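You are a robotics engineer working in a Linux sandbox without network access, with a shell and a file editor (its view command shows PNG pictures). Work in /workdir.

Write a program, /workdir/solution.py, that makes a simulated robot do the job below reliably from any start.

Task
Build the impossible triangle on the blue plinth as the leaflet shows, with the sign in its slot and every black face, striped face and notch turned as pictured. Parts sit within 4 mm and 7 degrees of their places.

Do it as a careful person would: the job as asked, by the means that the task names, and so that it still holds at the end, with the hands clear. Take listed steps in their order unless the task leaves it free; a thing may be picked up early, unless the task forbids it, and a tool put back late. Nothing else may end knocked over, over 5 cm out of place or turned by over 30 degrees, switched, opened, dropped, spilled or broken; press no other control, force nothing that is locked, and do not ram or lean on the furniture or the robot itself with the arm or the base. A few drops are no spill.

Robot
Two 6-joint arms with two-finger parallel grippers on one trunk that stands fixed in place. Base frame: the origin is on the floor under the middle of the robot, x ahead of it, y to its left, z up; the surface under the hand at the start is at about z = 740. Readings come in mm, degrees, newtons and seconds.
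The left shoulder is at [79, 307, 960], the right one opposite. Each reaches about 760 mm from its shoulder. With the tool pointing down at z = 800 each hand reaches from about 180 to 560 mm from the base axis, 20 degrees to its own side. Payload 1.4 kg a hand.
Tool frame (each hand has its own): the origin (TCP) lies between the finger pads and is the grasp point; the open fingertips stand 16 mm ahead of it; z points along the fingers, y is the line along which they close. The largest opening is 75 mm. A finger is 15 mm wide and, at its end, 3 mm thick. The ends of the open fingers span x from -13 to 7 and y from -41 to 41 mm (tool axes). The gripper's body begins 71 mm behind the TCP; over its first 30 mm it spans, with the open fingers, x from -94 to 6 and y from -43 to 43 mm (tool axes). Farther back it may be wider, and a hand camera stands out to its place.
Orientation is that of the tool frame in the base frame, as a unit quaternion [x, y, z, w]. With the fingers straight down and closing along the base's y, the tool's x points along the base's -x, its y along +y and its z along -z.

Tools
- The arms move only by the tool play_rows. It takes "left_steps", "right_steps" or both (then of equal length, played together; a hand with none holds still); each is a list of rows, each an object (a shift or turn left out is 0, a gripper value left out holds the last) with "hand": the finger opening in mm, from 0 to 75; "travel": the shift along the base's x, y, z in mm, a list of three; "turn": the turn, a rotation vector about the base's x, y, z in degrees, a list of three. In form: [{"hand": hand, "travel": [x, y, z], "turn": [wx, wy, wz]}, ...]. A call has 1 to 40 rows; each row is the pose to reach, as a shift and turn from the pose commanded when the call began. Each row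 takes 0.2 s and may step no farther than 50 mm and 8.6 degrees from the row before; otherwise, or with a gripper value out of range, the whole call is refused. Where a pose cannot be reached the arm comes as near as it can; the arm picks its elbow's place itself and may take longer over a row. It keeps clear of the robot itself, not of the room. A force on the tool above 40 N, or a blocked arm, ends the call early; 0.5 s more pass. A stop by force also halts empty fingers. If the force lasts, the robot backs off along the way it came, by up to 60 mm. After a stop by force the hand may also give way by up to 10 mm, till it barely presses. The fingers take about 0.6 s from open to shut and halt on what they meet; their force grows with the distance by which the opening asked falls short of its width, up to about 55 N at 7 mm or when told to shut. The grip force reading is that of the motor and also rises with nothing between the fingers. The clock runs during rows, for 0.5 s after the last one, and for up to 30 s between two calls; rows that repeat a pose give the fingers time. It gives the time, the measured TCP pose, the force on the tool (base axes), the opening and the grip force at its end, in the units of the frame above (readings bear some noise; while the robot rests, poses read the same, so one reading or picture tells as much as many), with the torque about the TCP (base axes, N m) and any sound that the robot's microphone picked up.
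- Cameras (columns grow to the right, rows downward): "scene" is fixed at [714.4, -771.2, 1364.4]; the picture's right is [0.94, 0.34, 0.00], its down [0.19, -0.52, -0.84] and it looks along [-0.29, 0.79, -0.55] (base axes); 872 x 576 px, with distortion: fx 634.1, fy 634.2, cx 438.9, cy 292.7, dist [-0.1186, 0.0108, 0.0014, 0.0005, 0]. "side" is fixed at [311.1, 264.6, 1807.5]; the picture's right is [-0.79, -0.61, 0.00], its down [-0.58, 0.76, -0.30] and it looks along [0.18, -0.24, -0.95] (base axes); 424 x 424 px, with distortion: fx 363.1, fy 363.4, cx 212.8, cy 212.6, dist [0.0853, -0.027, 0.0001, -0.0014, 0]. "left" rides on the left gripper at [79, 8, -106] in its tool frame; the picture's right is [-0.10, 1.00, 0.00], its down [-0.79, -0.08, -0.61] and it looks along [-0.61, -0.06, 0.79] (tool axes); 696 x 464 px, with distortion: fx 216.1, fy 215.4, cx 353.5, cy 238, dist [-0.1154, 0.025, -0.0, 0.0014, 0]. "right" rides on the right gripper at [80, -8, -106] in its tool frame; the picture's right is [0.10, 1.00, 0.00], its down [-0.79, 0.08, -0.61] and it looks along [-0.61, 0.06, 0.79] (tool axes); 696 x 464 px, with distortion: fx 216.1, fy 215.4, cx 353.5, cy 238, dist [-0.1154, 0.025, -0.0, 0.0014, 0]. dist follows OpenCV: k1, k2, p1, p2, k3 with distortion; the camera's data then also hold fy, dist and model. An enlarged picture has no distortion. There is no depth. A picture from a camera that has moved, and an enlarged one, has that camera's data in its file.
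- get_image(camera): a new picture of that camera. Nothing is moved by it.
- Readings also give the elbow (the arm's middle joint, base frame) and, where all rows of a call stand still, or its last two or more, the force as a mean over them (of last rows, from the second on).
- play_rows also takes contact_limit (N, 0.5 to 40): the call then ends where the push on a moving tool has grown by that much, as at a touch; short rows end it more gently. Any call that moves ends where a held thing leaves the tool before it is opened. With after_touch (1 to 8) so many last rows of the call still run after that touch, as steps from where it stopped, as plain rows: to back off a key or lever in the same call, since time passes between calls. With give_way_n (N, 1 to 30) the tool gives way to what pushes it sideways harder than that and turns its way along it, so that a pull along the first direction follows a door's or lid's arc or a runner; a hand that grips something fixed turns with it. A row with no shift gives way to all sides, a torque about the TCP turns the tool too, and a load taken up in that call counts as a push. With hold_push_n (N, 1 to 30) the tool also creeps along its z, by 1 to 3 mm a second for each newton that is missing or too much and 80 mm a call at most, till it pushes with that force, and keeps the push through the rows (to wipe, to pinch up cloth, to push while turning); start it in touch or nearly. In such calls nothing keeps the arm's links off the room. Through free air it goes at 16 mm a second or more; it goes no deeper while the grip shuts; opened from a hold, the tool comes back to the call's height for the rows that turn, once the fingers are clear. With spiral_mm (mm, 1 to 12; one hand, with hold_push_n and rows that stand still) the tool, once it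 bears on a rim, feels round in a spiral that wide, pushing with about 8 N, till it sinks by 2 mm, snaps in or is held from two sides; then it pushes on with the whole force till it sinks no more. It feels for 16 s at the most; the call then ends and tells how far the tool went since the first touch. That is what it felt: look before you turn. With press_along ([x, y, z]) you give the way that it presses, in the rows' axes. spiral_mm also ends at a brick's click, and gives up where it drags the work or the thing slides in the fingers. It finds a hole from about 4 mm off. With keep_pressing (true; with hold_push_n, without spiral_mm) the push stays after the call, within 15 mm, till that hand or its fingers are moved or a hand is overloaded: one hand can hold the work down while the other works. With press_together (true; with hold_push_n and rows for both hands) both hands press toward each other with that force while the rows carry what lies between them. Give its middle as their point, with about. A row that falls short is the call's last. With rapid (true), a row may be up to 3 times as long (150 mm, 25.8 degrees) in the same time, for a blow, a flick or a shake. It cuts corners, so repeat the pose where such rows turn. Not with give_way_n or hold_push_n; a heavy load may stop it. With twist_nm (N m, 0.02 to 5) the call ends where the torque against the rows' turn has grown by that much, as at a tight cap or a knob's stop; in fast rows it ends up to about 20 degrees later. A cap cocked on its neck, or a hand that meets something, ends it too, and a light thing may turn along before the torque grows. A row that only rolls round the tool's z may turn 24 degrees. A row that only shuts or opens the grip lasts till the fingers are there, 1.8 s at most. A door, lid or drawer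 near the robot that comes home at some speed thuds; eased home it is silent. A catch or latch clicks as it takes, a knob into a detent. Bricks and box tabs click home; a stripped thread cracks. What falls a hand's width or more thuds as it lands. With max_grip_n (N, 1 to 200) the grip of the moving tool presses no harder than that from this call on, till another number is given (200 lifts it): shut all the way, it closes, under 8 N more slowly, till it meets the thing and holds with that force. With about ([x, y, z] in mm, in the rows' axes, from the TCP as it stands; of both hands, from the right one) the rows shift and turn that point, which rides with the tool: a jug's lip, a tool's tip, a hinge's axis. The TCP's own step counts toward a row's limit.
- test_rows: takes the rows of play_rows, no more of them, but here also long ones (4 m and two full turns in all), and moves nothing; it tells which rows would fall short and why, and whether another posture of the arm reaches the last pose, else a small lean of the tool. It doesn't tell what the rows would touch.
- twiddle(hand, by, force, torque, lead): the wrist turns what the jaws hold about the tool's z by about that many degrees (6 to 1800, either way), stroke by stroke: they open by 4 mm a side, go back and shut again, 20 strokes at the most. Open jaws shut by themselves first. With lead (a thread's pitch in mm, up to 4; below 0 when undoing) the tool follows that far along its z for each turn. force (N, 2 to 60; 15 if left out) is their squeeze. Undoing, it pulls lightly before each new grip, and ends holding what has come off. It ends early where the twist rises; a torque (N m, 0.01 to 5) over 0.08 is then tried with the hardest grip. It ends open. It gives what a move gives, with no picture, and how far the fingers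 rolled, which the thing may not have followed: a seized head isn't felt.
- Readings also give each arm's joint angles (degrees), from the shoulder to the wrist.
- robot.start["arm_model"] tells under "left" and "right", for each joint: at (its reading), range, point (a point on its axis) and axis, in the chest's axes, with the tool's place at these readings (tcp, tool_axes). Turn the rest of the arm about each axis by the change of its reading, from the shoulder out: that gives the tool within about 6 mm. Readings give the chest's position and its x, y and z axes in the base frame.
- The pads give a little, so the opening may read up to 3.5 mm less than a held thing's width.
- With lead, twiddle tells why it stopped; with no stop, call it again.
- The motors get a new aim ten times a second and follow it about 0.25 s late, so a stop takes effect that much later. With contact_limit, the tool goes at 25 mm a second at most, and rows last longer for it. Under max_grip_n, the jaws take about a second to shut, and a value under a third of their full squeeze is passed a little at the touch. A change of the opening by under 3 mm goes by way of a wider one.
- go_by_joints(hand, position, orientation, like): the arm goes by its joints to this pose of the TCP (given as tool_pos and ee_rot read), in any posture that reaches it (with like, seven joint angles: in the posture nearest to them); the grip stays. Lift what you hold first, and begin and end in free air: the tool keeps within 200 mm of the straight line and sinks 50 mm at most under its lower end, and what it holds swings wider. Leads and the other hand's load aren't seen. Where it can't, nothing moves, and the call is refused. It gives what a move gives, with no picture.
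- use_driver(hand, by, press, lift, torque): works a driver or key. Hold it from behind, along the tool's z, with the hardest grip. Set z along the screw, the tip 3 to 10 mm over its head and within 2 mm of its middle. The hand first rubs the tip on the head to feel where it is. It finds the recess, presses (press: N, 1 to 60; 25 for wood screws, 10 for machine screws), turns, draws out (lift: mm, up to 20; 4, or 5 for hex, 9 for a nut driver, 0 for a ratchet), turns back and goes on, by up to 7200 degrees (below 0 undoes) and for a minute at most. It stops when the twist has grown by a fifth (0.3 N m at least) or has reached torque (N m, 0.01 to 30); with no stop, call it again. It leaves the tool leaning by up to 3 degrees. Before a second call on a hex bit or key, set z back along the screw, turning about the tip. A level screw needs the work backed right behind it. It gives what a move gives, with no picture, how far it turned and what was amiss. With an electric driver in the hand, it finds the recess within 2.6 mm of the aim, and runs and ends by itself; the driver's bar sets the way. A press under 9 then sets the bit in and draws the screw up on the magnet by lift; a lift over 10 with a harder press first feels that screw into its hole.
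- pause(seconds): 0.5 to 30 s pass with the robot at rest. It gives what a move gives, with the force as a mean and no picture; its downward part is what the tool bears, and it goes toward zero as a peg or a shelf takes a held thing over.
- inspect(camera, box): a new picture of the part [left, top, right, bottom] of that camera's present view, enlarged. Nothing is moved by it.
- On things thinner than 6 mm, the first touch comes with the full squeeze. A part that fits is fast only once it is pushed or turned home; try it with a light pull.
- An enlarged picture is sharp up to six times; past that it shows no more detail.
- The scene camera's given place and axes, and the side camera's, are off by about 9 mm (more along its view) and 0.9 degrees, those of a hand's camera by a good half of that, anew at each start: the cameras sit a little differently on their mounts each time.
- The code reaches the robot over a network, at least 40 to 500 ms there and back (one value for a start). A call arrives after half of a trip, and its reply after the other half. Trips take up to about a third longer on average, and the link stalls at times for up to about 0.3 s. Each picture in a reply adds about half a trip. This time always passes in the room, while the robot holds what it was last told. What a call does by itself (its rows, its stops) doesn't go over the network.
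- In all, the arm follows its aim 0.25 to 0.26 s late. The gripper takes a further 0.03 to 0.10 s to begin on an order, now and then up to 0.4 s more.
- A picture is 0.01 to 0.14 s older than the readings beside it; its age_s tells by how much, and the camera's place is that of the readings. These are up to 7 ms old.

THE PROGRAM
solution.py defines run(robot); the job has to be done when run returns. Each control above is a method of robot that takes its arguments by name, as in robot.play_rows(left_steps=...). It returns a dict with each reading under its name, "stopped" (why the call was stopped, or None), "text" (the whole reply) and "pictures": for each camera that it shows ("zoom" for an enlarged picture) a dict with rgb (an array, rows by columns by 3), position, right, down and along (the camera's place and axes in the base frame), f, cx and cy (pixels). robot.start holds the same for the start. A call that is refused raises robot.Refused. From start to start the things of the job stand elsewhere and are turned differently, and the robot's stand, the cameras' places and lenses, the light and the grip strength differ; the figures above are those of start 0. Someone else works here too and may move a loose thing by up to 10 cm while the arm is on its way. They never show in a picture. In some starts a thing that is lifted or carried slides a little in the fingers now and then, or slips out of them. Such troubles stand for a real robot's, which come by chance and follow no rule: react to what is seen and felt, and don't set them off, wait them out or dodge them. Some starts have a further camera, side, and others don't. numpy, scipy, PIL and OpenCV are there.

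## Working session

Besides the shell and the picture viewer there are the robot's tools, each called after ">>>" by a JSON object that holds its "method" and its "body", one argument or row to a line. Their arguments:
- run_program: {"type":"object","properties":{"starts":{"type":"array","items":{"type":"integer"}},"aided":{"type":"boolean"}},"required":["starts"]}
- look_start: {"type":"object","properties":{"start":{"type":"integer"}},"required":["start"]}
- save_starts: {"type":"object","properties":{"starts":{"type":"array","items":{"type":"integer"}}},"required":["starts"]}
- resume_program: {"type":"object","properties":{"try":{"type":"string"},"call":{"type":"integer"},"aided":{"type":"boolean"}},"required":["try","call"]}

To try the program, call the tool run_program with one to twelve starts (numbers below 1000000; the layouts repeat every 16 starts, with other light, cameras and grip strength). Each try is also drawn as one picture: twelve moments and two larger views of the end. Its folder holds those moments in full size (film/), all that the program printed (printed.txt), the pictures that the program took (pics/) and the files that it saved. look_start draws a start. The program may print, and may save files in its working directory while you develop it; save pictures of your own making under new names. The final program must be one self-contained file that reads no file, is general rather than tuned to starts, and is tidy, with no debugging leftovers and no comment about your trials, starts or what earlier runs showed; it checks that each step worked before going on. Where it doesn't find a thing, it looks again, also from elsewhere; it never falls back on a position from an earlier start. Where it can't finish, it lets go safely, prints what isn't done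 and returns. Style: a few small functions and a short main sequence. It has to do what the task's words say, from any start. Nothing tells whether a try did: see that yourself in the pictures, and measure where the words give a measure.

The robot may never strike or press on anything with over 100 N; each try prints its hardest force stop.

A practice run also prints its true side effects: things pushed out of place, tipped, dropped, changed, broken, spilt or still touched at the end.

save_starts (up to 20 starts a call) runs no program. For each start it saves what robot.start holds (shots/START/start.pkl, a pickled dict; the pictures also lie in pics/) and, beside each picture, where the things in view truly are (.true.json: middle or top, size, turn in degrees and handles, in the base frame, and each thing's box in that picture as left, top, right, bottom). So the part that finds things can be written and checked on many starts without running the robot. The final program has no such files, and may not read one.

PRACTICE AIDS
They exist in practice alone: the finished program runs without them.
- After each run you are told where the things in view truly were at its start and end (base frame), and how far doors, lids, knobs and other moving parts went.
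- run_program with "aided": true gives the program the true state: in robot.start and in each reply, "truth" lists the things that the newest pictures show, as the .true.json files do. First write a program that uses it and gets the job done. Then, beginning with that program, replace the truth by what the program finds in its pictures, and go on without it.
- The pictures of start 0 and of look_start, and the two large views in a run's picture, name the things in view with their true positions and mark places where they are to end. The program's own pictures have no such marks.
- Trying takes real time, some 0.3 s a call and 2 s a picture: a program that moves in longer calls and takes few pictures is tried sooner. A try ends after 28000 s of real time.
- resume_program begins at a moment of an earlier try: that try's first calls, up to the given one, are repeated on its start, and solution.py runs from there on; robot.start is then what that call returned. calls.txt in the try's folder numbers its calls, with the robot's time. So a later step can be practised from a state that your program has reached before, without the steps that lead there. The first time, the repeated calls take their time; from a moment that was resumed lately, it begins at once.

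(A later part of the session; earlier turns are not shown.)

>>> {"method": "run_program", "body": {
  "starts": [100,101,102,103,104,105,106,107,108,109,110,111]
}}

```text
start 100: the program ran to its end; ended at 1196 s after 563 calls; force stops 0; side effects: none; picture: runs/030_start100/film.png
truly, at the start (base frame, mm): plinth middle [535.0, 12.0, 752.0], turned -119.0 degrees; plain cube middle [395.0, 196.0, 779.0], turned -75.0 degrees; socket cube middle [509.0, -286.0, 779.0], turned -11.0 degrees; plain cube middle [377.0, 264.0, 779.0], turned 15.0 degrees; plain cube middle [440.0, -273.0, 779.0], turned -101.0 degrees; plain cube middle [462.0, 215.0, 779.0], turned 15.0 degrees; plain cube middle [427.0, -342.0, 779.0], turned -101.0 degrees; plain cube middle [527.0, 232.0, 779.0], turned -75.0 degrees; socket cube middle [444.0, 282.0, 779.0], turned -75.0 degrees; notched cube middle [496.0, -355.0, 779.0], turned -101.0 degrees; title sign middle [569.0, -333.0, 768.0], turned -101.0 degrees; cube holder middle [451.0, 248.0, 752.0], turned -75.0 degrees; sign holder middle [501.0, -320.0, 752.0], turned -101.0 degrees
truly, at the end (base frame, mm): plinth middle [525.0, 8.0, 752.0], turned -119.0 degrees; plain cube middle [498.0, 97.0, 779.0], turned -119.0 degrees; socket cube middle [435.0, -18.0, 823.0], turned 61.0 degrees; plain cube middle [537.0, 76.0, 779.0], turned 61.0 degrees; plain cube middle [477.0, 59.0, 779.0], turned -119.0 degrees; plain cube middle [614.0, 34.0, 779.0], turned 61.0 degrees; plain cube middle [456.0, 20.0, 779.0], turned -119.0 degrees; plain cube middle [575.0, 55.0, 779.0], turned -119.0 degrees; socket cube middle [435.0, -18.0, 779.0], turned 61.0 degrees; notched cube middle [435.0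, -18.0, 867.0], turned -119.0 degrees; title sign middle [559.0, -67.0, 768.0], turned -119.0 degrees; cube holder middle [448.0, 251.0, 752.0], turned -74.0 degrees; sign holder middle [496.0, -318.0, 752.0], turned -101.0 degrees
Trouble: fake drop
Trouble: the left arm was stopped: stopped in row 11 (left hand): the held thing left the tool; the commanded pose is now the measured one
The triangle is built.
ran to end, robot time 1196.3 real 2404 cpu 220

start 101: the program ran to its end; ended at 1097 s after 528 calls; force stops 0; side effects: none; picture: runs/030_start101/film.png
truly, at the start (base frame, mm): plinth middle [542.0, 1.0, 752.0], turned -128.0 degrees; plain cube middle [479.0, 301.0, 779.0], turned -98.0 degrees; socket cube middle [387.0, -259.0, 779.0], turned 20.0 degrees; plain cube middle [489.0, 370.0, 779.0], turned -8.0 degrees; plain cube middle [321.0, -283.0, 779.0], turned -70.0 degrees; plain cube middle [548.0, 291.0, 779.0], turned -8.0 degrees; plain cube middle [344.0, -349.0, 779.0], turned -70.0 degrees; plain cube middle [614.0, 281.0, 779.0], turned -98.0 degrees; socket cube middle [558.0, 360.0, 779.0], turned -98.0 degrees; notched cube middle [410.0, -325.0, 779.0], turned -70.0 degrees; title sign middle [462.0, -270.0, 768.0], turned -70.0 degrees; sign holder middle [397.0, -293.0, 752.0], turned -70.0 degrees; cube holder middle [551.0, 326.0, 752.0], turned -98.0 degrees
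truly, at the end (base frame, mm): plinth middle [534.0, 12.0, 752.0], turned -128.0 degrees; plain cube middle [557.0, 77.0, 779.0], turned -128.0 degrees; socket cube middle [441.0, 1.0, 779.0], turned 52.0 degrees; plain cube middle [626.0, 23.0, 779.0], turned -128.0 degrees; plain cube middle [495.0, 70.0, 779.0], turned 51.0 degrees; plain cube middle [523.0, 105.0, 779.0], turned 52.0 degrees; plain cube middle [468.0, 36.0, 779.0], turned 53.0 degrees; plain cube middle [592.0, 50.0, 779.0], turned -129.0 degrees; socket cube middle [441.0, 1.0, 823.0], turned -128.0 degrees; notched cube middle [441.0, 1.0, 867.0], turned -128.0 degrees; title sign middle [555.0, -67.0, 768.0], turned 52.0 degrees; sign holder middle [388.0, -296.0, 752.0], turned -72.0 degrees; cube holder middle [550.0, 326.0, 752.0], turned -98.0 degrees
Trouble: fake drop
Trouble: the fallen part is not where it was
The triangle is built.
ran to end, robot time 1096.3 real 2449 cpu 272

start 102: the program ran to its end; ended at 1259 s after 589 calls; force stops 0; side effects: none; picture: runs/030_start102/film.png
truly, at the start (base frame, mm): plinth middle [522.0, -6.0, 752.0], turned -150.0 degrees; plain cube middle [402.0, 350.0, 779.0], turned -111.0 degrees; socket cube middle [503.0, -271.0, 779.0], turned 3.0 degrees; plain cube middle [427.0, 415.0, 779.0], turned -21.0 degrees; plain cube middle [434.0, -274.0, 779.0], turned -87.0 degrees; plain cube middle [467.0, 325.0, 779.0], turned -21.0 degrees; plain cube middle [437.0, -344.0, 779.0], turned -87.0 degrees; plain cube middle [530.0, 301.0, 779.0], turned -111.0 degrees; socket cube middle [492.0, 390.0, 779.0], turned -111.0 degrees; notched cube middle [507.0, -341.0, 779.0], turned -87.0 degrees; title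 sign middle [572.0, -303.0, 768.0], turned -87.0 degrees; cube holder middle [478.0, 358.0, 752.0], turned -111.0 degrees; sign holder middle [503.0, -306.0, 752.0], turned -87.0 degrees
truly, at the end (base frame, mm): plinth middle [507.0, -5.0, 752.0], turned -146.0 degrees; plain cube middle [525.0, 87.0, 779.0], turned -146.0 degrees; socket cube middle [415.0, 14.0, 779.0], turned 34.0 degrees; plain cube middle [549.0, 50.0, 779.0], turned -147.0 degrees; plain cube middle [452.0, 38.0, 779.0], turned -147.0 degrees; plain cube middle [489.0, 62.0, 779.0], turned 34.0 degrees; plain cube middle [598.0, -23.0, 779.0], turned 34.0 degrees; plain cube middle [574.0, 14.0, 779.0], turned -147.0 degrees; socket cube middle [415.0, 13.0, 823.0], turned -146.0 degrees; notched cube middle [415.0, 13.0, 867.0], turned -146.0 degrees; title sign middle [503.0, -87.0, 768.0], turned 34.0 degrees; cube holder middle [477.0, 358.0, 752.0], turned -111.0 degrees; sign holder middle [497.0, -306.0, 752.0], turned -89.0 degrees
Trouble: fake drop
Trouble: the fallen part is not where it was
Trouble: the right arm was stopped: out of reach
The triangle is built.
ran to end, robot time 1258.6 real 2730 cpu 319

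start 103: the program ran to its end; ended at 928 s after 481 calls; force stops 0; side effects: none; picture: runs/030_start103/film.png
truly, at the start (base frame, mm): plinth middle [548.0, 52.0, 752.0], turned -153.0 degrees; plain cube middle [418.0, 292.0, 779.0], turned -118.0 degrees; socket cube middle [389.0, -189.0, 779.0], turned 12.0 degrees; plain cube middle [451.0, 354.0, 779.0], turned -28.0 degrees; plain cube middle [321.0, -204.0, 779.0], turned -78.0 degrees; plain cube middle [480.0, 259.0, 779.0], turned -28.0 degrees; plain cube middle [336.0, -273.0, 779.0], turned -78.0 degrees; plain cube middle [539.0, 228.0, 779.0], turned -118.0 degrees; socket cube middle [512.0, 321.0, 779.0], turned -118.0 degrees; notched cube middle [404.0, -258.0, 779.0], turned -78.0 degrees; title sign middle [462.0, -209.0, 768.0], turned -78.0 degrees; sign holder middle [394.0, -224.0, 752.0], turned -78.0 degrees; cube holder middle [494.0, 291.0, 752.0], turned -118.0 degrees
truly, at the end (base frame, mm): plinth middle [544.0, 50.0, 752.0], turned -152.0 degrees; plain cube middle [572.0, 140.0, 779.0], turned -152.0 degrees; socket cube middle [455.0, 79.0, 823.0], turned 27.0 degrees; plain cube middle [592.0, 101.0, 779.0], turned -152.0 degrees; plain cube middle [533.0, 119.0, 779.0], turned 29.0 degrees; plain cube middle [633.0, 22.0, 779.0], turned -152.0 degrees; plain cube middle [494.0, 99.0, 779.0], turned 28.0 degrees; plain cube middle [613.0, 62.0, 779.0], turned -153.0 degrees; socket cube middle [455.0, 79.0, 779.0], turned -153.0 degrees; notched cube middle [454.0, 78.0, 867.0], turned -154.0 degrees; title sign middle [532.0, -31.0, 768.0], turned -153.0 degrees; sign holder middle [393.0, -224.0, 752.0], turned -78.0 degrees;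 cube holder middle [493.0, 291.0, 752.0], turned -118.0 degrees
Trouble: fake drop
The triangle is built.
ran to end, robot time 927.5 real 1954 cpu 145

start 104: the program ran to its end; ended at 925 s after 506 calls; force stops 0; side effects: none; picture: runs/030_start104/film.png
truly, at the start (base frame, mm): plinth middle [497.0, 21.0, 752.0], turned -135.0 degrees; plain cube middle [483.0, 292.0, 779.0], turned -77.0 degrees; socket cube middle [491.0, -246.0, 779.0], turned -33.0 degrees; plain cube middle [468.0, 360.0, 779.0], turned 13.0 degrees; plain cube middle [432.0, -208.0, 779.0], turned -123.0 degrees; plain cube middle [552.0, 308.0, 779.0], turned 13.0 degrees; plain cube middle [394.0, -267.0, 779.0], turned -123.0 degrees; plain cube middle [617.0, 323.0, 779.0], turned -77.0 degrees; socket cube middle [536.0, 376.0, 779.0], turned -77.0 degrees; notched cube middle [453.0, -305.0, 779.0], turned -123.0 degrees; title sign middle [528.0, -312.0, 768.0], turned -123.0 degrees; cube holder middle [542.0, 341.0, 752.0], turned -77.0 degrees; sign holder middle [470.0, -275.0, 752.0], turned -123.0 degrees
truly, at the end (base frame, mm): plinth middle [485.0, 17.0, 752.0], turned -134.0 degrees; plain cube middle [546.0, 50.0, 779.0], turned 45.0 degrees; socket cube middle [392.0, 15.0, 779.0], turned 46.0 degrees; plain cube middle [514.0, 80.0, 779.0], turned 46.0 degrees; plain cube middle [452.0, 79.0, 779.0], turned -134.0 degrees; plain cube middle [482.0, 110.0, 779.0], turned 46.0 degrees; plain cube middle [422.0, 47.0, 779.0], turned -134.0 degrees; plain cube middle [578.0, 19.0, 779.0], turned -135.0 degrees; socket cube middle [392.0, 15.0, 823.0], turned -134.0 degrees; notched cube middle [392.0, 15.0, 867.0], turned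 -134.0 degrees; title sign middle [499.0, -64.0, 768.0], turned -134.0 degrees; sign holder middle [470.0, -275.0, 752.0], turned -123.0 degrees; cube holder middle [541.0, 341.0, 752.0], turned -77.0 degrees
Trouble: fake drop
The triangle is built.
ran to end, robot time 924.9 real 1997 cpu 156

start 105: the program ran to its end; ended at 2566 s after 848 calls; force stops 0; side effects: none; picture: runs/030_start105/film.png
truly, at the start (base frame, mm): plinth middle [533.0, 17.0, 752.0], turned -131.0 degrees; plain cube middle [499.0, 304.0, 779.0], turned -53.0 degrees; socket cube middle [477.0, -248.0, 779.0], turned 32.0 degrees; plain cube middle [457.0, 360.0, 779.0], turned 37.0 degrees; plain cube middle [417.0, -285.0, 779.0], turned -58.0 degrees; plain cube middle [555.0, 346.0, 779.0], turned 37.0 degrees; plain cube middle [454.0, -344.0, 779.0], turned -58.0 degrees; plain cube middle [608.0, 386.0, 779.0], turned -53.0 degrees; socket cube middle [513.0, 402.0, 779.0], turned -53.0 degrees; notched cube middle [513.0, -307.0, 779.0], turned -58.0 degrees; title sign middle [552.0, -242.0, 768.0], turned -58.0 degrees; cube holder middle [532.0, 373.0, 752.0], turned -53.0 degrees; sign holder middle [493.0, -279.0, 752.0], turned -58.0 degrees
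truly, at the end (base frame, mm): plinth middle [517.0, 22.0, 752.0], turned -130.0 degrees; plain cube middle [543.0, 87.0, 779.0], turned -130.0 degrees; socket cube middle [424.0, 14.0, 779.0], turned 50.0 degrees; plain cube middle [509.0, 115.0, 779.0], turned 50.0 degrees; plain cube middle [480.0, 82.0, 779.0], turned 50.0 degrees; plain cube middle [576.0, 58.0, 779.0], turned 49.0 degrees; plain cube middle [452.0, 48.0, 779.0], turned 48.0 degrees; plain cube middle [610.0, 30.0, 779.0], turned -130.0 degrees; socket cube middle [424.0, 14.0, 823.0], turned -131.0 degrees; notched cube middle [424.0, 14.0, 867.0], turned -131.0 degrees; title sign middle [536.0, -57.0, 768.0], turned 49.0 degrees; sign holder middle [492.0, -280.0, 752.0], turned -59.0 degrees; cube holder middle [531.0, 372.0, 752.0], turned -53.0 degrees
Trouble: fake drop
Trouble: the parts in sight are not those of the kit
Trouble: no notched cube is to be seen
Trouble: no notched cube is to be seen
Trouble: no notched cube is to be seen
Trouble: no notched cube is to be seen
The triangle is built.
ran to end, robot time 2566.3 real 4844 cpu 1328

start 106: the program ran to its end; ended at 1010 s after 531 calls; force stops 0; side effects: none; picture: runs/030_start106/film.png
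truly, at the start (base frame, mm): plinth middle [583.0, 16.0, 752.0], turned -129.0 degrees; plain cube middle [433.0, 260.0, 779.0], turned -80.0 degrees; socket cube middle [466.0, -166.0, 779.0], turned -4.0 degrees; plain cube middle [421.0, 329.0, 779.0], turned 10.0 degrees; plain cube middle [396.0, -160.0, 779.0], turned -94.0 degrees; plain cube middle [502.0, 272.0, 779.0], turned 10.0 degrees; plain cube middle [391.0, -230.0, 779.0], turned -94.0 degrees; plain cube middle [568.0, 284.0, 779.0], turned -80.0 degrees; socket cube middle [490.0, 341.0, 779.0], turned -80.0 degrees; notched cube middle [461.0, -235.0, 779.0], turned -94.0 degrees; title sign middle [530.0, -206.0, 768.0], turned -94.0 degrees; cube holder middle [494.0, 306.0, 752.0], turned -80.0 degrees; sign holder middle [461.0, -200.0, 752.0], turned -94.0 degrees
truly, at the end (base frame, mm): plinth middle [566.0, 24.0, 752.0], turned -131.0 degrees; plain cube middle [592.0, 89.0, 779.0], turned -130.0 degrees; socket cube middle [473.0, 17.0, 823.0], turned -130.0 degrees; plain cube middle [559.0, 117.0, 779.0], turned 49.0 degrees; plain cube middle [530.0, 83.0, 779.0], turned -132.0 degrees; plain cube middle [626.0, 60.0, 779.0], turned 48.0 degrees; plain cube middle [501.0, 50.0, 779.0], turned -131.0 degrees; plain cube middle [659.0, 31.0, 779.0], turned -131.0 degrees; socket cube middle [473.0, 17.0, 779.0], turned -130.0 degrees; notched cube middle [473.0, 17.0, 867.0], turned -130.0 degrees; title sign middle [585.0, -56.0, 768.0], turned -131.0 degrees; cube holder middle [485.0, 310.0, 752.0], turned -81.0 degrees; sign holder middle [456.0, -200.0, 752.0], turned -94.0 degrees
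Trouble: fake drop
Trouble: the parts in sight are not those of the kit
The triangle is built.
ran to end, robot time 1009.5 real 2493 cpu 273

start 107: the program ran to its end; ended at 878 s after 474 calls; force stops 0; side effects: none; picture: runs/030_start107/film.png
truly, at the start (base frame, mm): plinth middle [549.0, 48.0, 752.0], turned -129.0 degrees; plain cube middle [348.0, 348.0, 779.0], turned -119.0 degrees; socket cube middle [371.0, -229.0, 779.0], turned 37.0 degrees; plain cube middle [382.0, 409.0, 779.0], turned -29.0 degrees; plain cube middle [315.0, -271.0, 779.0], turned -53.0 degrees; plain cube middle [410.0, 314.0, 779.0], turned -29.0 degrees; plain cube middle [357.0, -327.0, 779.0], turned -53.0 degrees; plain cube middle [468.0, 282.0, 779.0], turned -119.0 degrees; socket cube middle [444.0, 375.0, 779.0], turned -119.0 degrees; notched cube middle [413.0, -285.0, 779.0], turned -53.0 degrees; title sign middle [445.0, -216.0, 768.0], turned -53.0 degrees; sign holder middle [390.0, -258.0, 752.0], turned -53.0 degrees; cube holder middle [425.0, 346.0, 752.0], turned -119.0 degrees
truly, at the end (base frame, mm): plinth middle [537.0, 52.0, 752.0], turned -129.0 degrees; plain cube middle [527.0, 145.0, 779.0], turned -129.0 degrees; socket cube middle [445.0, 42.0, 779.0], turned 52.0 degrees; plain cube middle [561.0, 118.0, 779.0], turned -128.0 degrees; plain cube middle [472.0, 76.0, 779.0], turned 52.0 degrees; plain cube middle [630.0, 62.0, 779.0], turned -129.0 degrees; plain cube middle [499.0, 111.0, 779.0], turned 52.0 degrees; plain cube middle [596.0, 90.0, 779.0], turned -129.0 degrees; socket cube middle [445.0, 42.0, 823.0], turned 52.0 degrees; notched cube middle [444.0, 42.0, 867.0], turned -128.0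 degrees; title sign middle [558.0, -27.0, 768.0], turned 51.0 degrees; cube holder middle [424.0, 346.0, 752.0], turned -119.0 degrees; sign holder middle [387.0, -260.0, 752.0], turned -52.0 degrees
Trouble: fake drop
The triangle is built.
ran to end, robot time 877.8 real 2296 cpu 248

start 108: the program ran to its end; ended at 833 s after 484 calls; force stops 0; side effects: none; picture: runs/030_start108/film.png
truly, at the start (base frame, mm): plinth middle [520.0, 9.0, 752.0], turned -125.0 degrees; plain cube middle [528.0, 287.0, 779.0], turned -60.0 degrees; socket cube middle [431.0, -292.0, 779.0], turned 20.0 degrees; plain cube middle [493.0, 347.0, 779.0], turned 30.0 degrees; plain cube middle [365.0, -316.0, 779.0], turned -70.0 degrees; plain cube middle [589.0, 322.0, 779.0], turned 30.0 degrees; plain cube middle [388.0, -382.0, 779.0], turned -70.0 degrees; plain cube middle [647.0, 356.0, 779.0], turned -60.0 degrees; socket cube middle [554.0, 382.0, 779.0], turned -60.0 degrees; notched cube middle [454.0, -358.0, 779.0], turned -70.0 degrees; title sign middle [505.0, -303.0, 768.0], turned -70.0 degrees; sign holder middle [440.0, -326.0, 752.0], turned -70.0 degrees; cube holder middle [569.0, 351.0, 752.0], turned -60.0 degrees
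truly, at the end (base frame, mm): plinth middle [504.0, 15.0, 752.0], turned -125.0 degrees; plain cube middle [524.0, 81.0, 779.0], turned -125.0 degrees; socket cube middle [412.0, -1.0, 779.0], turned 55.0 degrees; plain cube middle [488.0, 107.0, 779.0], turned 55.0 degrees; plain cube middle [437.0, 35.0, 779.0], turned 55.0 degrees; plain cube middle [560.0, 56.0, 779.0], turned 54.0 degrees; plain cube middle [463.0, 71.0, 779.0], turned -125.0 degrees; plain cube middle [596.0, 31.0, 779.0], turned -126.0 degrees; socket cube middle [412.0, -1.0, 823.0], turned -125.0 degrees; notched cube middle [412.0, -1.0, 867.0], turned -125.0 degrees; title sign middle [531.0, -62.0, 768.0], turned 55.0 degrees; sign holder middle [439.0, -326.0, 752.0], turned -70.0 degrees; cube holder middle [565.0, 354.0, 752.0], turned -62.0 degrees
Trouble: fake drop
The triangle is built.
ran to end, robot time 833.2 real 1847 cpu 143

start 109: the program ran to its end; ended at 927 s after 494 calls; force stops 0; side effects: none; picture: runs/030_start109/film.png
truly, at the start (base frame, mm): plinth middle [559.0, 19.0, 752.0], turned -139.0 degrees; plain cube middle [419.0, 246.0, 779.0], turned -60.0 degrees; socket cube middle [512.0, -197.0, 779.0], turned 26.0 degrees; plain cube middle [383.0, 306.0, 779.0], turned 30.0 degrees; plain cube middle [449.0, -229.0, 779.0], turned -64.0 degrees; plain cube middle [479.0, 281.0, 779.0], turned 30.0 degrees; plain cube middle [480.0, -291.0, 779.0], turned -64.0 degrees; plain cube middle [537.0, 315.0, 779.0], turned -60.0 degrees; socket cube middle [444.0, 341.0, 779.0], turned -60.0 degrees; notched cube middle [543.0, -260.0, 779.0], turned -64.0 degrees; title sign middle [587.0, -199.0, 768.0], turned -64.0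 degrees; cube holder middle [460.0, 310.0, 752.0], turned -60.0 degrees
truly, at the end (base frame, mm): plinth middle [557.0, 21.0, 752.0], turned -140.0 degrees; plain cube middle [564.0, 115.0, 779.0], turned -140.0 degrees; socket cube middle [464.0, 29.0, 823.0], turned 40.0 degrees; plain cube middle [621.0, 48.0, 779.0], turned 39.0 degrees; plain cube middle [531.0, 86.0, 779.0], turned 39.0 degrees; plain cube middle [592.0, 81.0, 779.0], turned 40.0 degrees; plain cube middle [497.0, 57.0, 779.0], turned 40.0 degrees; plain cube middle [649.0, 14.0, 779.0], turned -140.0 degrees; socket cube middle [464.0, 29.0, 779.0], turned -140.0 degrees; notched cube middle [464.0, 29.0, 867.0], turned -140.0 degrees; title sign middle [563.0, -60.0, 768.0], turned 40.0 degrees; cube holder middle [459.0, 310.0, 752.0], turned -60.0 degrees; sign holder middle [507.0, -223.0, 752.0], turned -71.0 degrees
Trouble: fake drop
The triangle is built.
ran to end, robot time 926.9 real 2200 cpu 181

start 110: the program ran to its end; ended at 863 s after 491 calls; force stops 0; side effects: none; picture: runs/030_start110/film.png
truly, at the start (base frame, mm): plinth middle [565.0, 1.0, 752.0], turned -147.0 degrees; plain cube middle [485.0, 237.0, 779.0], turned -88.0 degrees; socket cube middle [441.0, -283.0, 779.0], turned -18.0 degrees; plain cube middle [483.0, 307.0, 779.0], turned 2.0 degrees; plain cube middle [375.0, -262.0, 779.0], turned -108.0 degrees; plain cube middle [555.0, 239.0, 779.0], turned 2.0 degrees; plain cube middle [353.0, -328.0, 779.0], turned -108.0 degrees; plain cube middle [622.0, 241.0, 779.0], turned -88.0 degrees; socket cube middle [553.0, 309.0, 779.0], turned -88.0 degrees; notched cube middle [420.0, -349.0, 779.0], turned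 -108.0 degrees; title sign middle [494.0, -336.0, 768.0], turned -108.0 degrees; cube holder middle [552.0, 274.0, 752.0], turned -88.0 degrees; sign holder middle [429.0, -316.0, 752.0], turned -108.0 degrees
truly, at the end (base frame, mm): plinth middle [557.0, 1.0, 752.0], turned -144.0 degrees; plain cube middle [597.0, 58.0, 779.0], turned -144.0 degrees; socket cube middle [464.0, 16.0, 779.0], turned 36.0 degrees; plain cube middle [571.0, 94.0, 779.0], turned 36.0 degrees; plain cube middle [649.0, -13.0, 779.0], turned -144.0 degrees; plain cube middle [535.0, 68.0, 779.0], turned 37.0 degrees; plain cube middle [500.0, 42.0, 779.0], turned -145.0 degrees; plain cube middle [623.0, 22.0, 779.0], turned -144.0 degrees; socket cube middle [465.0, 16.0, 823.0], turned -144.0 degrees; notched cube middle [465.0, 16.0, 867.0], turned -145.0 degrees; title sign middle [556.0, -80.0, 768.0], turned -144.0 degrees; sign holder middle [428.0, -315.0, 752.0], turned -108.0 degrees; cube holder middle [551.0, 274.0, 752.0], turned -89.0 degrees
Trouble: fake drop
The triangle is built.
ran to end, robot time 862.8 real 1791 cpu 84

start 111: the program ran to its end; ended at 842 s after 540 calls; force stops 0; side effects: none; picture: runs/030_start111/film.png
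truly, at the start (base frame, mm): plinth middle [509.0, 21.0, 752.0], turned -135.0 degrees; plain cube middle [456.0, 351.0, 779.0], turned -121.0 degrees; socket cube middle [479.0, -201.0, 779.0], turned 21.0 degrees; plain cube middle [492.0, 411.0, 779.0], turned -31.0 degrees; plain cube middle [413.0, -226.0, 779.0], turned -69.0 degrees; plain cube middle [516.0, 315.0, 779.0], turned -31.0 degrees; plain cube middle [438.0, -291.0, 779.0], turned -69.0 degrees; plain cube middle [573.0, 280.0, 779.0], turned -121.0 degrees; socket cube middle [552.0, 375.0, 779.0], turned -121.0 degrees; notched cube middle [503.0, -267.0, 779.0], turned -69.0 degrees; title sign middle [554.0, -210.0, 768.0], turned -69.0 degrees; cube holder middle [532.0, 346.0, 752.0], turned -121.0 degrees
truly, at the end (base frame, mm): plinth middle [497.0, 22.0, 752.0], turned -133.0 degrees; plain cube middle [494.0, 115.0, 779.0], turned -133.0 degrees; socket cube middle [404.0, 19.0, 779.0], turned 47.0 degrees; plain cube middle [526.0, 85.0, 779.0], turned -133.0 degrees; plain cube middle [434.0, 51.0, 779.0], turned -133.0 degrees; plain cube middle [590.0, 25.0, 779.0], turned -134.0 degrees; plain cube middle [464.0, 83.0, 779.0], turned 47.0 degrees; plain cube middle [558.0, 55.0, 779.0], turned -134.0 degrees; socket cube middle [404.0, 18.0, 823.0], turned -133.0 degrees; notched cube middle [404.0, 18.0, 867.0], turned -133.0 degrees; title sign middle [512.0, -58.0, 768.0], turned 47.0 degrees; sign holder middle [475.0, -239.0, 752.0], turned -71.0 degrees; cube holder middle [531.0, 346.0, 752.0], turned -121.0 degrees
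Trouble: fake drop
The triangle is built.
ran to end, robot time 841.6 real 1914 cpu 84
```

```bash
cd /workdir; cp -r src src_030; for s in 100 101 102 105 106; do dev/R 030 $s | grep -vE 'STOCK|any' | grep -vE 'GRASP [a-z]+ [a-z]+ -(1[0-9]|[0-9]\.[0-9]) ' | head -14; done; grep -h STOPPED runs/030*/log.txt | cut -c1-300; for s in 103 104 107 108 109 110 111; do dev/R 030 $s | grep -E 'DROP|FALLEN' | tr '\n' ' '; echo; done
```

```text
== 100
 217 p55 DROPPED socket lift
 262 p68 FALLEN [394 362 756] peg [1.0 0.2 0.0] y [0.2 -1.0 0.0]
 262 p68 GRASP socket left -49 head 180 lean -40 w 32 
 262 p68 DETOUR holder [443 294 792] peg [-0.0 -0.0 -1.0]
 372 p89  the left arm was stopped: stopped in row 11 (left hand): the held thing left the tool; the commanded pose is n
 419 p103 FALLEN [407 350 756] peg [-0.7 -0.7 -0.0] y [0.7 -0.7 0.0]
 419 p103 GRASP socket left -44 head 180 lean 110 w 32 
 419 p103 DETOUR ground [280 -100 756] peg [-0.5 0.9 -0.0]
 497 p109 GRASP socket right -30 head 180 lean 50 w 32 
== 101
 471 p144 DROPPED plain lift
 517 p157 FALLEN [391 -191 760] peg [0.4 -0.8 0.4] y [-0.9 -0.4 -0.0]
 517 p157 GRASP plain right -56 head 180 lean -80 w 32 
 517 p157 DETOUR ground [280 150 756] peg [0.0 1.0 -0.0]
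 559 p159  the ground is not where it was pick take_hold steer look
 600 p172 FALLEN [386 -144 756] peg [0.4 -0.9 -0.0] y [-0.9 -0.4 0.0]
 600 p172 GRASP plain right -59 head 180 lean -75 w 32 
 600 p172 DETOUR ground [280 150 756] peg [0.0 1.0 -0.0]
 669 p178 GRASP plain right -38 head 180 lean -40 w 32 
 669 p178 DETOUR holder [314 -281 792] peg [-0.0 -0.0 -1.0]
 970 p258 GRASP notched right -23 head 90 lean 15 w 32 
 970 p258 DETOUR holder [396 -320 792] peg [-0.0 -0.0 -1.0]
== 102
 352 p101 DROPPED plain carry
 414 p117 FALLEN [371 -274 756] peg [-0.0 -0.0 1.0] y [-0.8 -0.6 -0.0]
 414 p117 GRASP plain left -77 head 180 lean -130 w 32 
 414 p117 DETOUR ground [280 150 756] peg [0.5 0.9 -0.0]
 501 p127 GRASP plain left -44 head 0 lean 105 w 32 
 501 p127 DETOUR ground [280 -125 756] peg [-0.5 0.9 -0.0]
 542 p128  the ground is not where it was pick take_hold look
 583 p141 FALLEN [279 153 756] peg [0.3 1.0 -0.0] y [1.0 -0.3 0.0]
 583 p141 GRASP plain right -44 head 180 lean -75 w 32 
 583 p141 DETOUR ground [280 -125 756] peg [-0.5 0.9 -0.0]
 653 p147 GRASP plain right -32 head 0 lean 50 w 32 
 738 p163  the right arm was stopped: out of reach plug_in let_go _g grip play
 1172 p295 GRASP notched right -22 head 180 lean 15 w 32 
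== 105
 616 p202 DROPPED notched carry
 870 p255 FALLEN None
 870 p255  the parts in sight are not those of the kit survey
 1216 p315 FALLEN None
 1216 p315  no notched is to be seen add_part
 1524 p370 FALLEN None
 1524 p370  no notched is to be seen add_part
 1804 p421 FALLEN None
 1804 p421  no notched is to be seen add_part
 2158 p481 FALLEN None
 2158 p481  no notched is to be seen add_part
 2398 p518 FALLEN [515 -132 782] peg [0.0 -0.0 -1.0] y [0.9 0.5 -0.0]
 2398 p518 GRASP notched right -26 head 90 lean 30 w 32 
== 106
 618 p201 DROPPED socket lift
 667 p216 FALLEN [504 -165 780] peg [-1.0 0.1 -0.0] y [0.1 1.0 0.0]
 667 p216  the parts in sight are not those of the kit survey
 727 p231 FALLEN [504 -162 780] peg [-1.0 0.1 -0.0] y [0.1 1.0 -0.0]
 727 p231 GRASP socket right -55 head 0 lean 105 w 32 
 727 p231 DETOUR ground [280 -50 756] peg [-0.0 -1.0 -0.0]
 791 p237 GRASP socket left -38 head 180 lean -40 w 32 
 791 p237 DETOUR holder [501 266 792] peg [-0.0 -0.0 -1.0]
  372 c167 p89  STOPPED stopped in row 11 (left hand): the held thing left the tool; the commanded pose is now the measured one
  738 c310 p163 STOPPED right hand row 1 (row 1: the arm can't take that pose from this posture; short by 0.0 mm and 3.0 degrees) [-22.3, -12.8, 0.0, 110.9, 63.3, 83.2, -23.4] [30.6, 42.6, 0.0, 100.1, -12.9, 85.3, -2.8] [293.2, 393.2, 1000.8]
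 127 p36 DROPPED socket lift  169 p49 FALLEN [589 350 759] peg [0.2 -0.9 0.3] y [-1.0 -0.2 0.0] 
 314 p102 DROPPED plain lift  358 p115 FALLEN [422 305 756] peg [-0.1 -1.0 0.0] y [-0.0 0.0 1.0] 
 560 p186 DROPPED socket carry  609 p201 FALLEN [388 324 780] peg [0.8 -0.5 0.0] y [0.0 0.0 1.0] 
 397 p145 DROPPED plain carry  440 p160 FALLEN [426 -212 756] peg [-0.5 0.9 -0.0] y [-0.9 -0.5 0.0] 
 706 p219 DROPPED notched carry  776 p236 FALLEN [543 -149 782] peg [0.0 0.0 -1.0] y [0.9 0.4 0.0] 
 62 p17 DROPPED sign lift  111 p32 FALLEN [503 -349 767] peg [-0.6 0.8 0.0] y [0.0 -0.0 1.0] 
 493 p174 DROPPED plain carry  540 p189 FALLEN [411 -164 782] peg [0.0 0.0 -1.0] y [-0.9 -0.3 -0.0] 
```

```bash
cd /workdir && dev/L 030_start105 ' any [345]' | awk '$1<1220 || $1>2300' | sed -E 's/ c[0-9]+//; s/\.[0-9]\b//g' | awk '{print $1,$2,$5,$6,$8,$9,$10,$11,$12,$13}' | paste - - - ; dev/L 030_start105 'LOCA' | tail -3; dev/L 030_start100 | awk '$1>=345 && $1<=372' | cut -c1-140
```

```text
625 p206 [530 352 204 213 0.96 [534 357 766	625 p208 [538 -256 62 89 0.70 [490 -292 774	625 p210 [430 -144 135 199 0.68 [472 -231 728
664 p217 [602 -265 0 0 0.00 [618 -291 762	687 p222 [478 125 9 14 0.64 [505 120 756	687 p223 [388 22 0 0 0.00 [429 8 758
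717 p226 [435 222 31 39 0.79 [420 122 789	717 p227 [575 210 12 15 0.80 [561 161 761	751 p232 [505 -121 79 80 0.99 [507 -139 782
751 p233 [542 -121 0 0 0.00 [540 -79 741	751 p234 [431 76 28 38 0.74 [452 69 768	795 p237 [598 243 0 0 0.00 [525 145 769
795 p238 [702 -75 26 68 0.38 [682 -61 790	795 p239 [644 205 3 3 1.00 [591 125 761	842 p244 [502 -121 80 83 0.96 [507 -139 781
842 p245 [486 134 26 34 0.76 [492 119 766	870 p247 [270 -306 11 12 0.92 [330 -310 770	870 p248 [327 -201 0 0 0.00 [337 -242 761
870 p249 [504 -431 23 56 0.41 [493 -434 780	870 p251 [711 322 18 31 0.58 [645 349 786	870 p252 [703 244 19 40 0.47 [663 219 788
870 p253 [469 178 31 68 0.46 [426 198 811	870 p255 [695 166 12 22 0.55 [642 123 769	870 p259 [530 352 206 213 0.97 [534 357 766
870 p261 [522 -272 80 90 0.89 [491 -292 772	870 p263 [434 -164 135 199 0.68 [473 -236 736	980 p270 [697 121 19 39 0.49 [686 118 762
980 p271 [557 224 0 0 0.00 [534 156 764	980 p272 [603 191 48 74 0.65 [538 109 794	1016 p275 [646 407 12 13 0.92 [618 374 752
1030 p278 [492 -116 0 10 0.00 [472 -86 729	1030 p279 [484 130 36 60 0.60 [497 126 769	1030 p280 [398 35 15 21 0.71 [413 23 754
1068 p283 [534 224 37 66 0.56 [508 146 786	1068 p284 [579 196 6 10 0.60 [533 178 754	1068 p285 [620 154 9 13 0.69 [566 82 771
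1106 p290 [611 74 15 24 0.62 [564 62 776	1106 p291 [483 132 27 35 0.77 [497 122 764	1106 p292 [426 66 30 51 0.59 [452 65 789
1142 p295 [698 140 5 10 0.50 [617 59 770	1142 p296 [603 210 0 0 0.00 [527 162 751	1142 p297 [644 173 9 15 0.60 [620 111 764
1174 p300 [551 -624 16 23 0.70 [522 -544 796	1190 p303 [612 69 24 32 0.75 [574 55 788	1190 p304 [504 -124 0 0 0.00 [496 -77 739
1190 p305 [479 118 11 11 1.00 [521 106 754	1216 p307 [266 -310 12 14 0.86 [328 -309 748	1216 p308 [323 -205 17 22 0.77 [341 -224 760
1216 p309 [504 -431 18 46 0.39 [490 -438 774	1216 p311 [707 244 26 58 0.45 [716 205 760	1216 p312 [469 178 39 75 0.52 [449 183 788
1216 p313 [370 79 38 85 0.45 [365 86 784	1216 p315 [695 166 17 33 0.52 [613 82 787	1216 p319 [514 392 206 208 0.99 [525 386 756
1216 p321 [434 -160 131 199 0.66 [467 -214 746	2306 p501 [493 135 11 18 0.61 [500 127 770	2306 p502 [440 73 0 0 0.00 [441 15 747
2306 p503 [403 36 0 0 0.00 [430 19 761	2356 p510 [438 78 0 0 0.00 [478 76 750	2374 p513 [710 163 12 29 0.41 [622 83 791
2398 p518 [513 -115 87 92 0.95 [515 -132 782		
 2158 c737 p483 LOCATED plinth [518.4 23.2 -130.2]
 2158 c739 p485 LOCATED holder [525.3 361.4 -53.3]
 2158 c741 p487 LOCATED holder [494.9 -278.4 -58.3]
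 347 c156 p84 opened [0.9 2.2 -2.4 0.9 0.3 -0.3]
 349 c157 p84 GRASP socket cube left merit -10.3 head 90 lean 25 w 32.0 
 361 c161 p86 steer 5 [0.7 2.0 1.4 0.0 -0.1 0.5] lag [-0.2 0.7 -0.8]
 366 c164 p88 steer 2.5 [0.1 -0.2 -0.1 -0.1 0.1 0.4] lag [-0.1 0.3 -0.5]
 368 c166 p89 held 31.5 [0.2 -0.1 0.0 0.0 0.0 0.1]
 372 c167 p89 STOPPED stopped in row 11 (left hand): the held thing left the tool; the commanded pose is now the measured one
 372 c167 p89 PRINT Trouble: the left arm was stopped: stopped in row 11 (left hand): the held thing left the tool; the commanded pose is no
```

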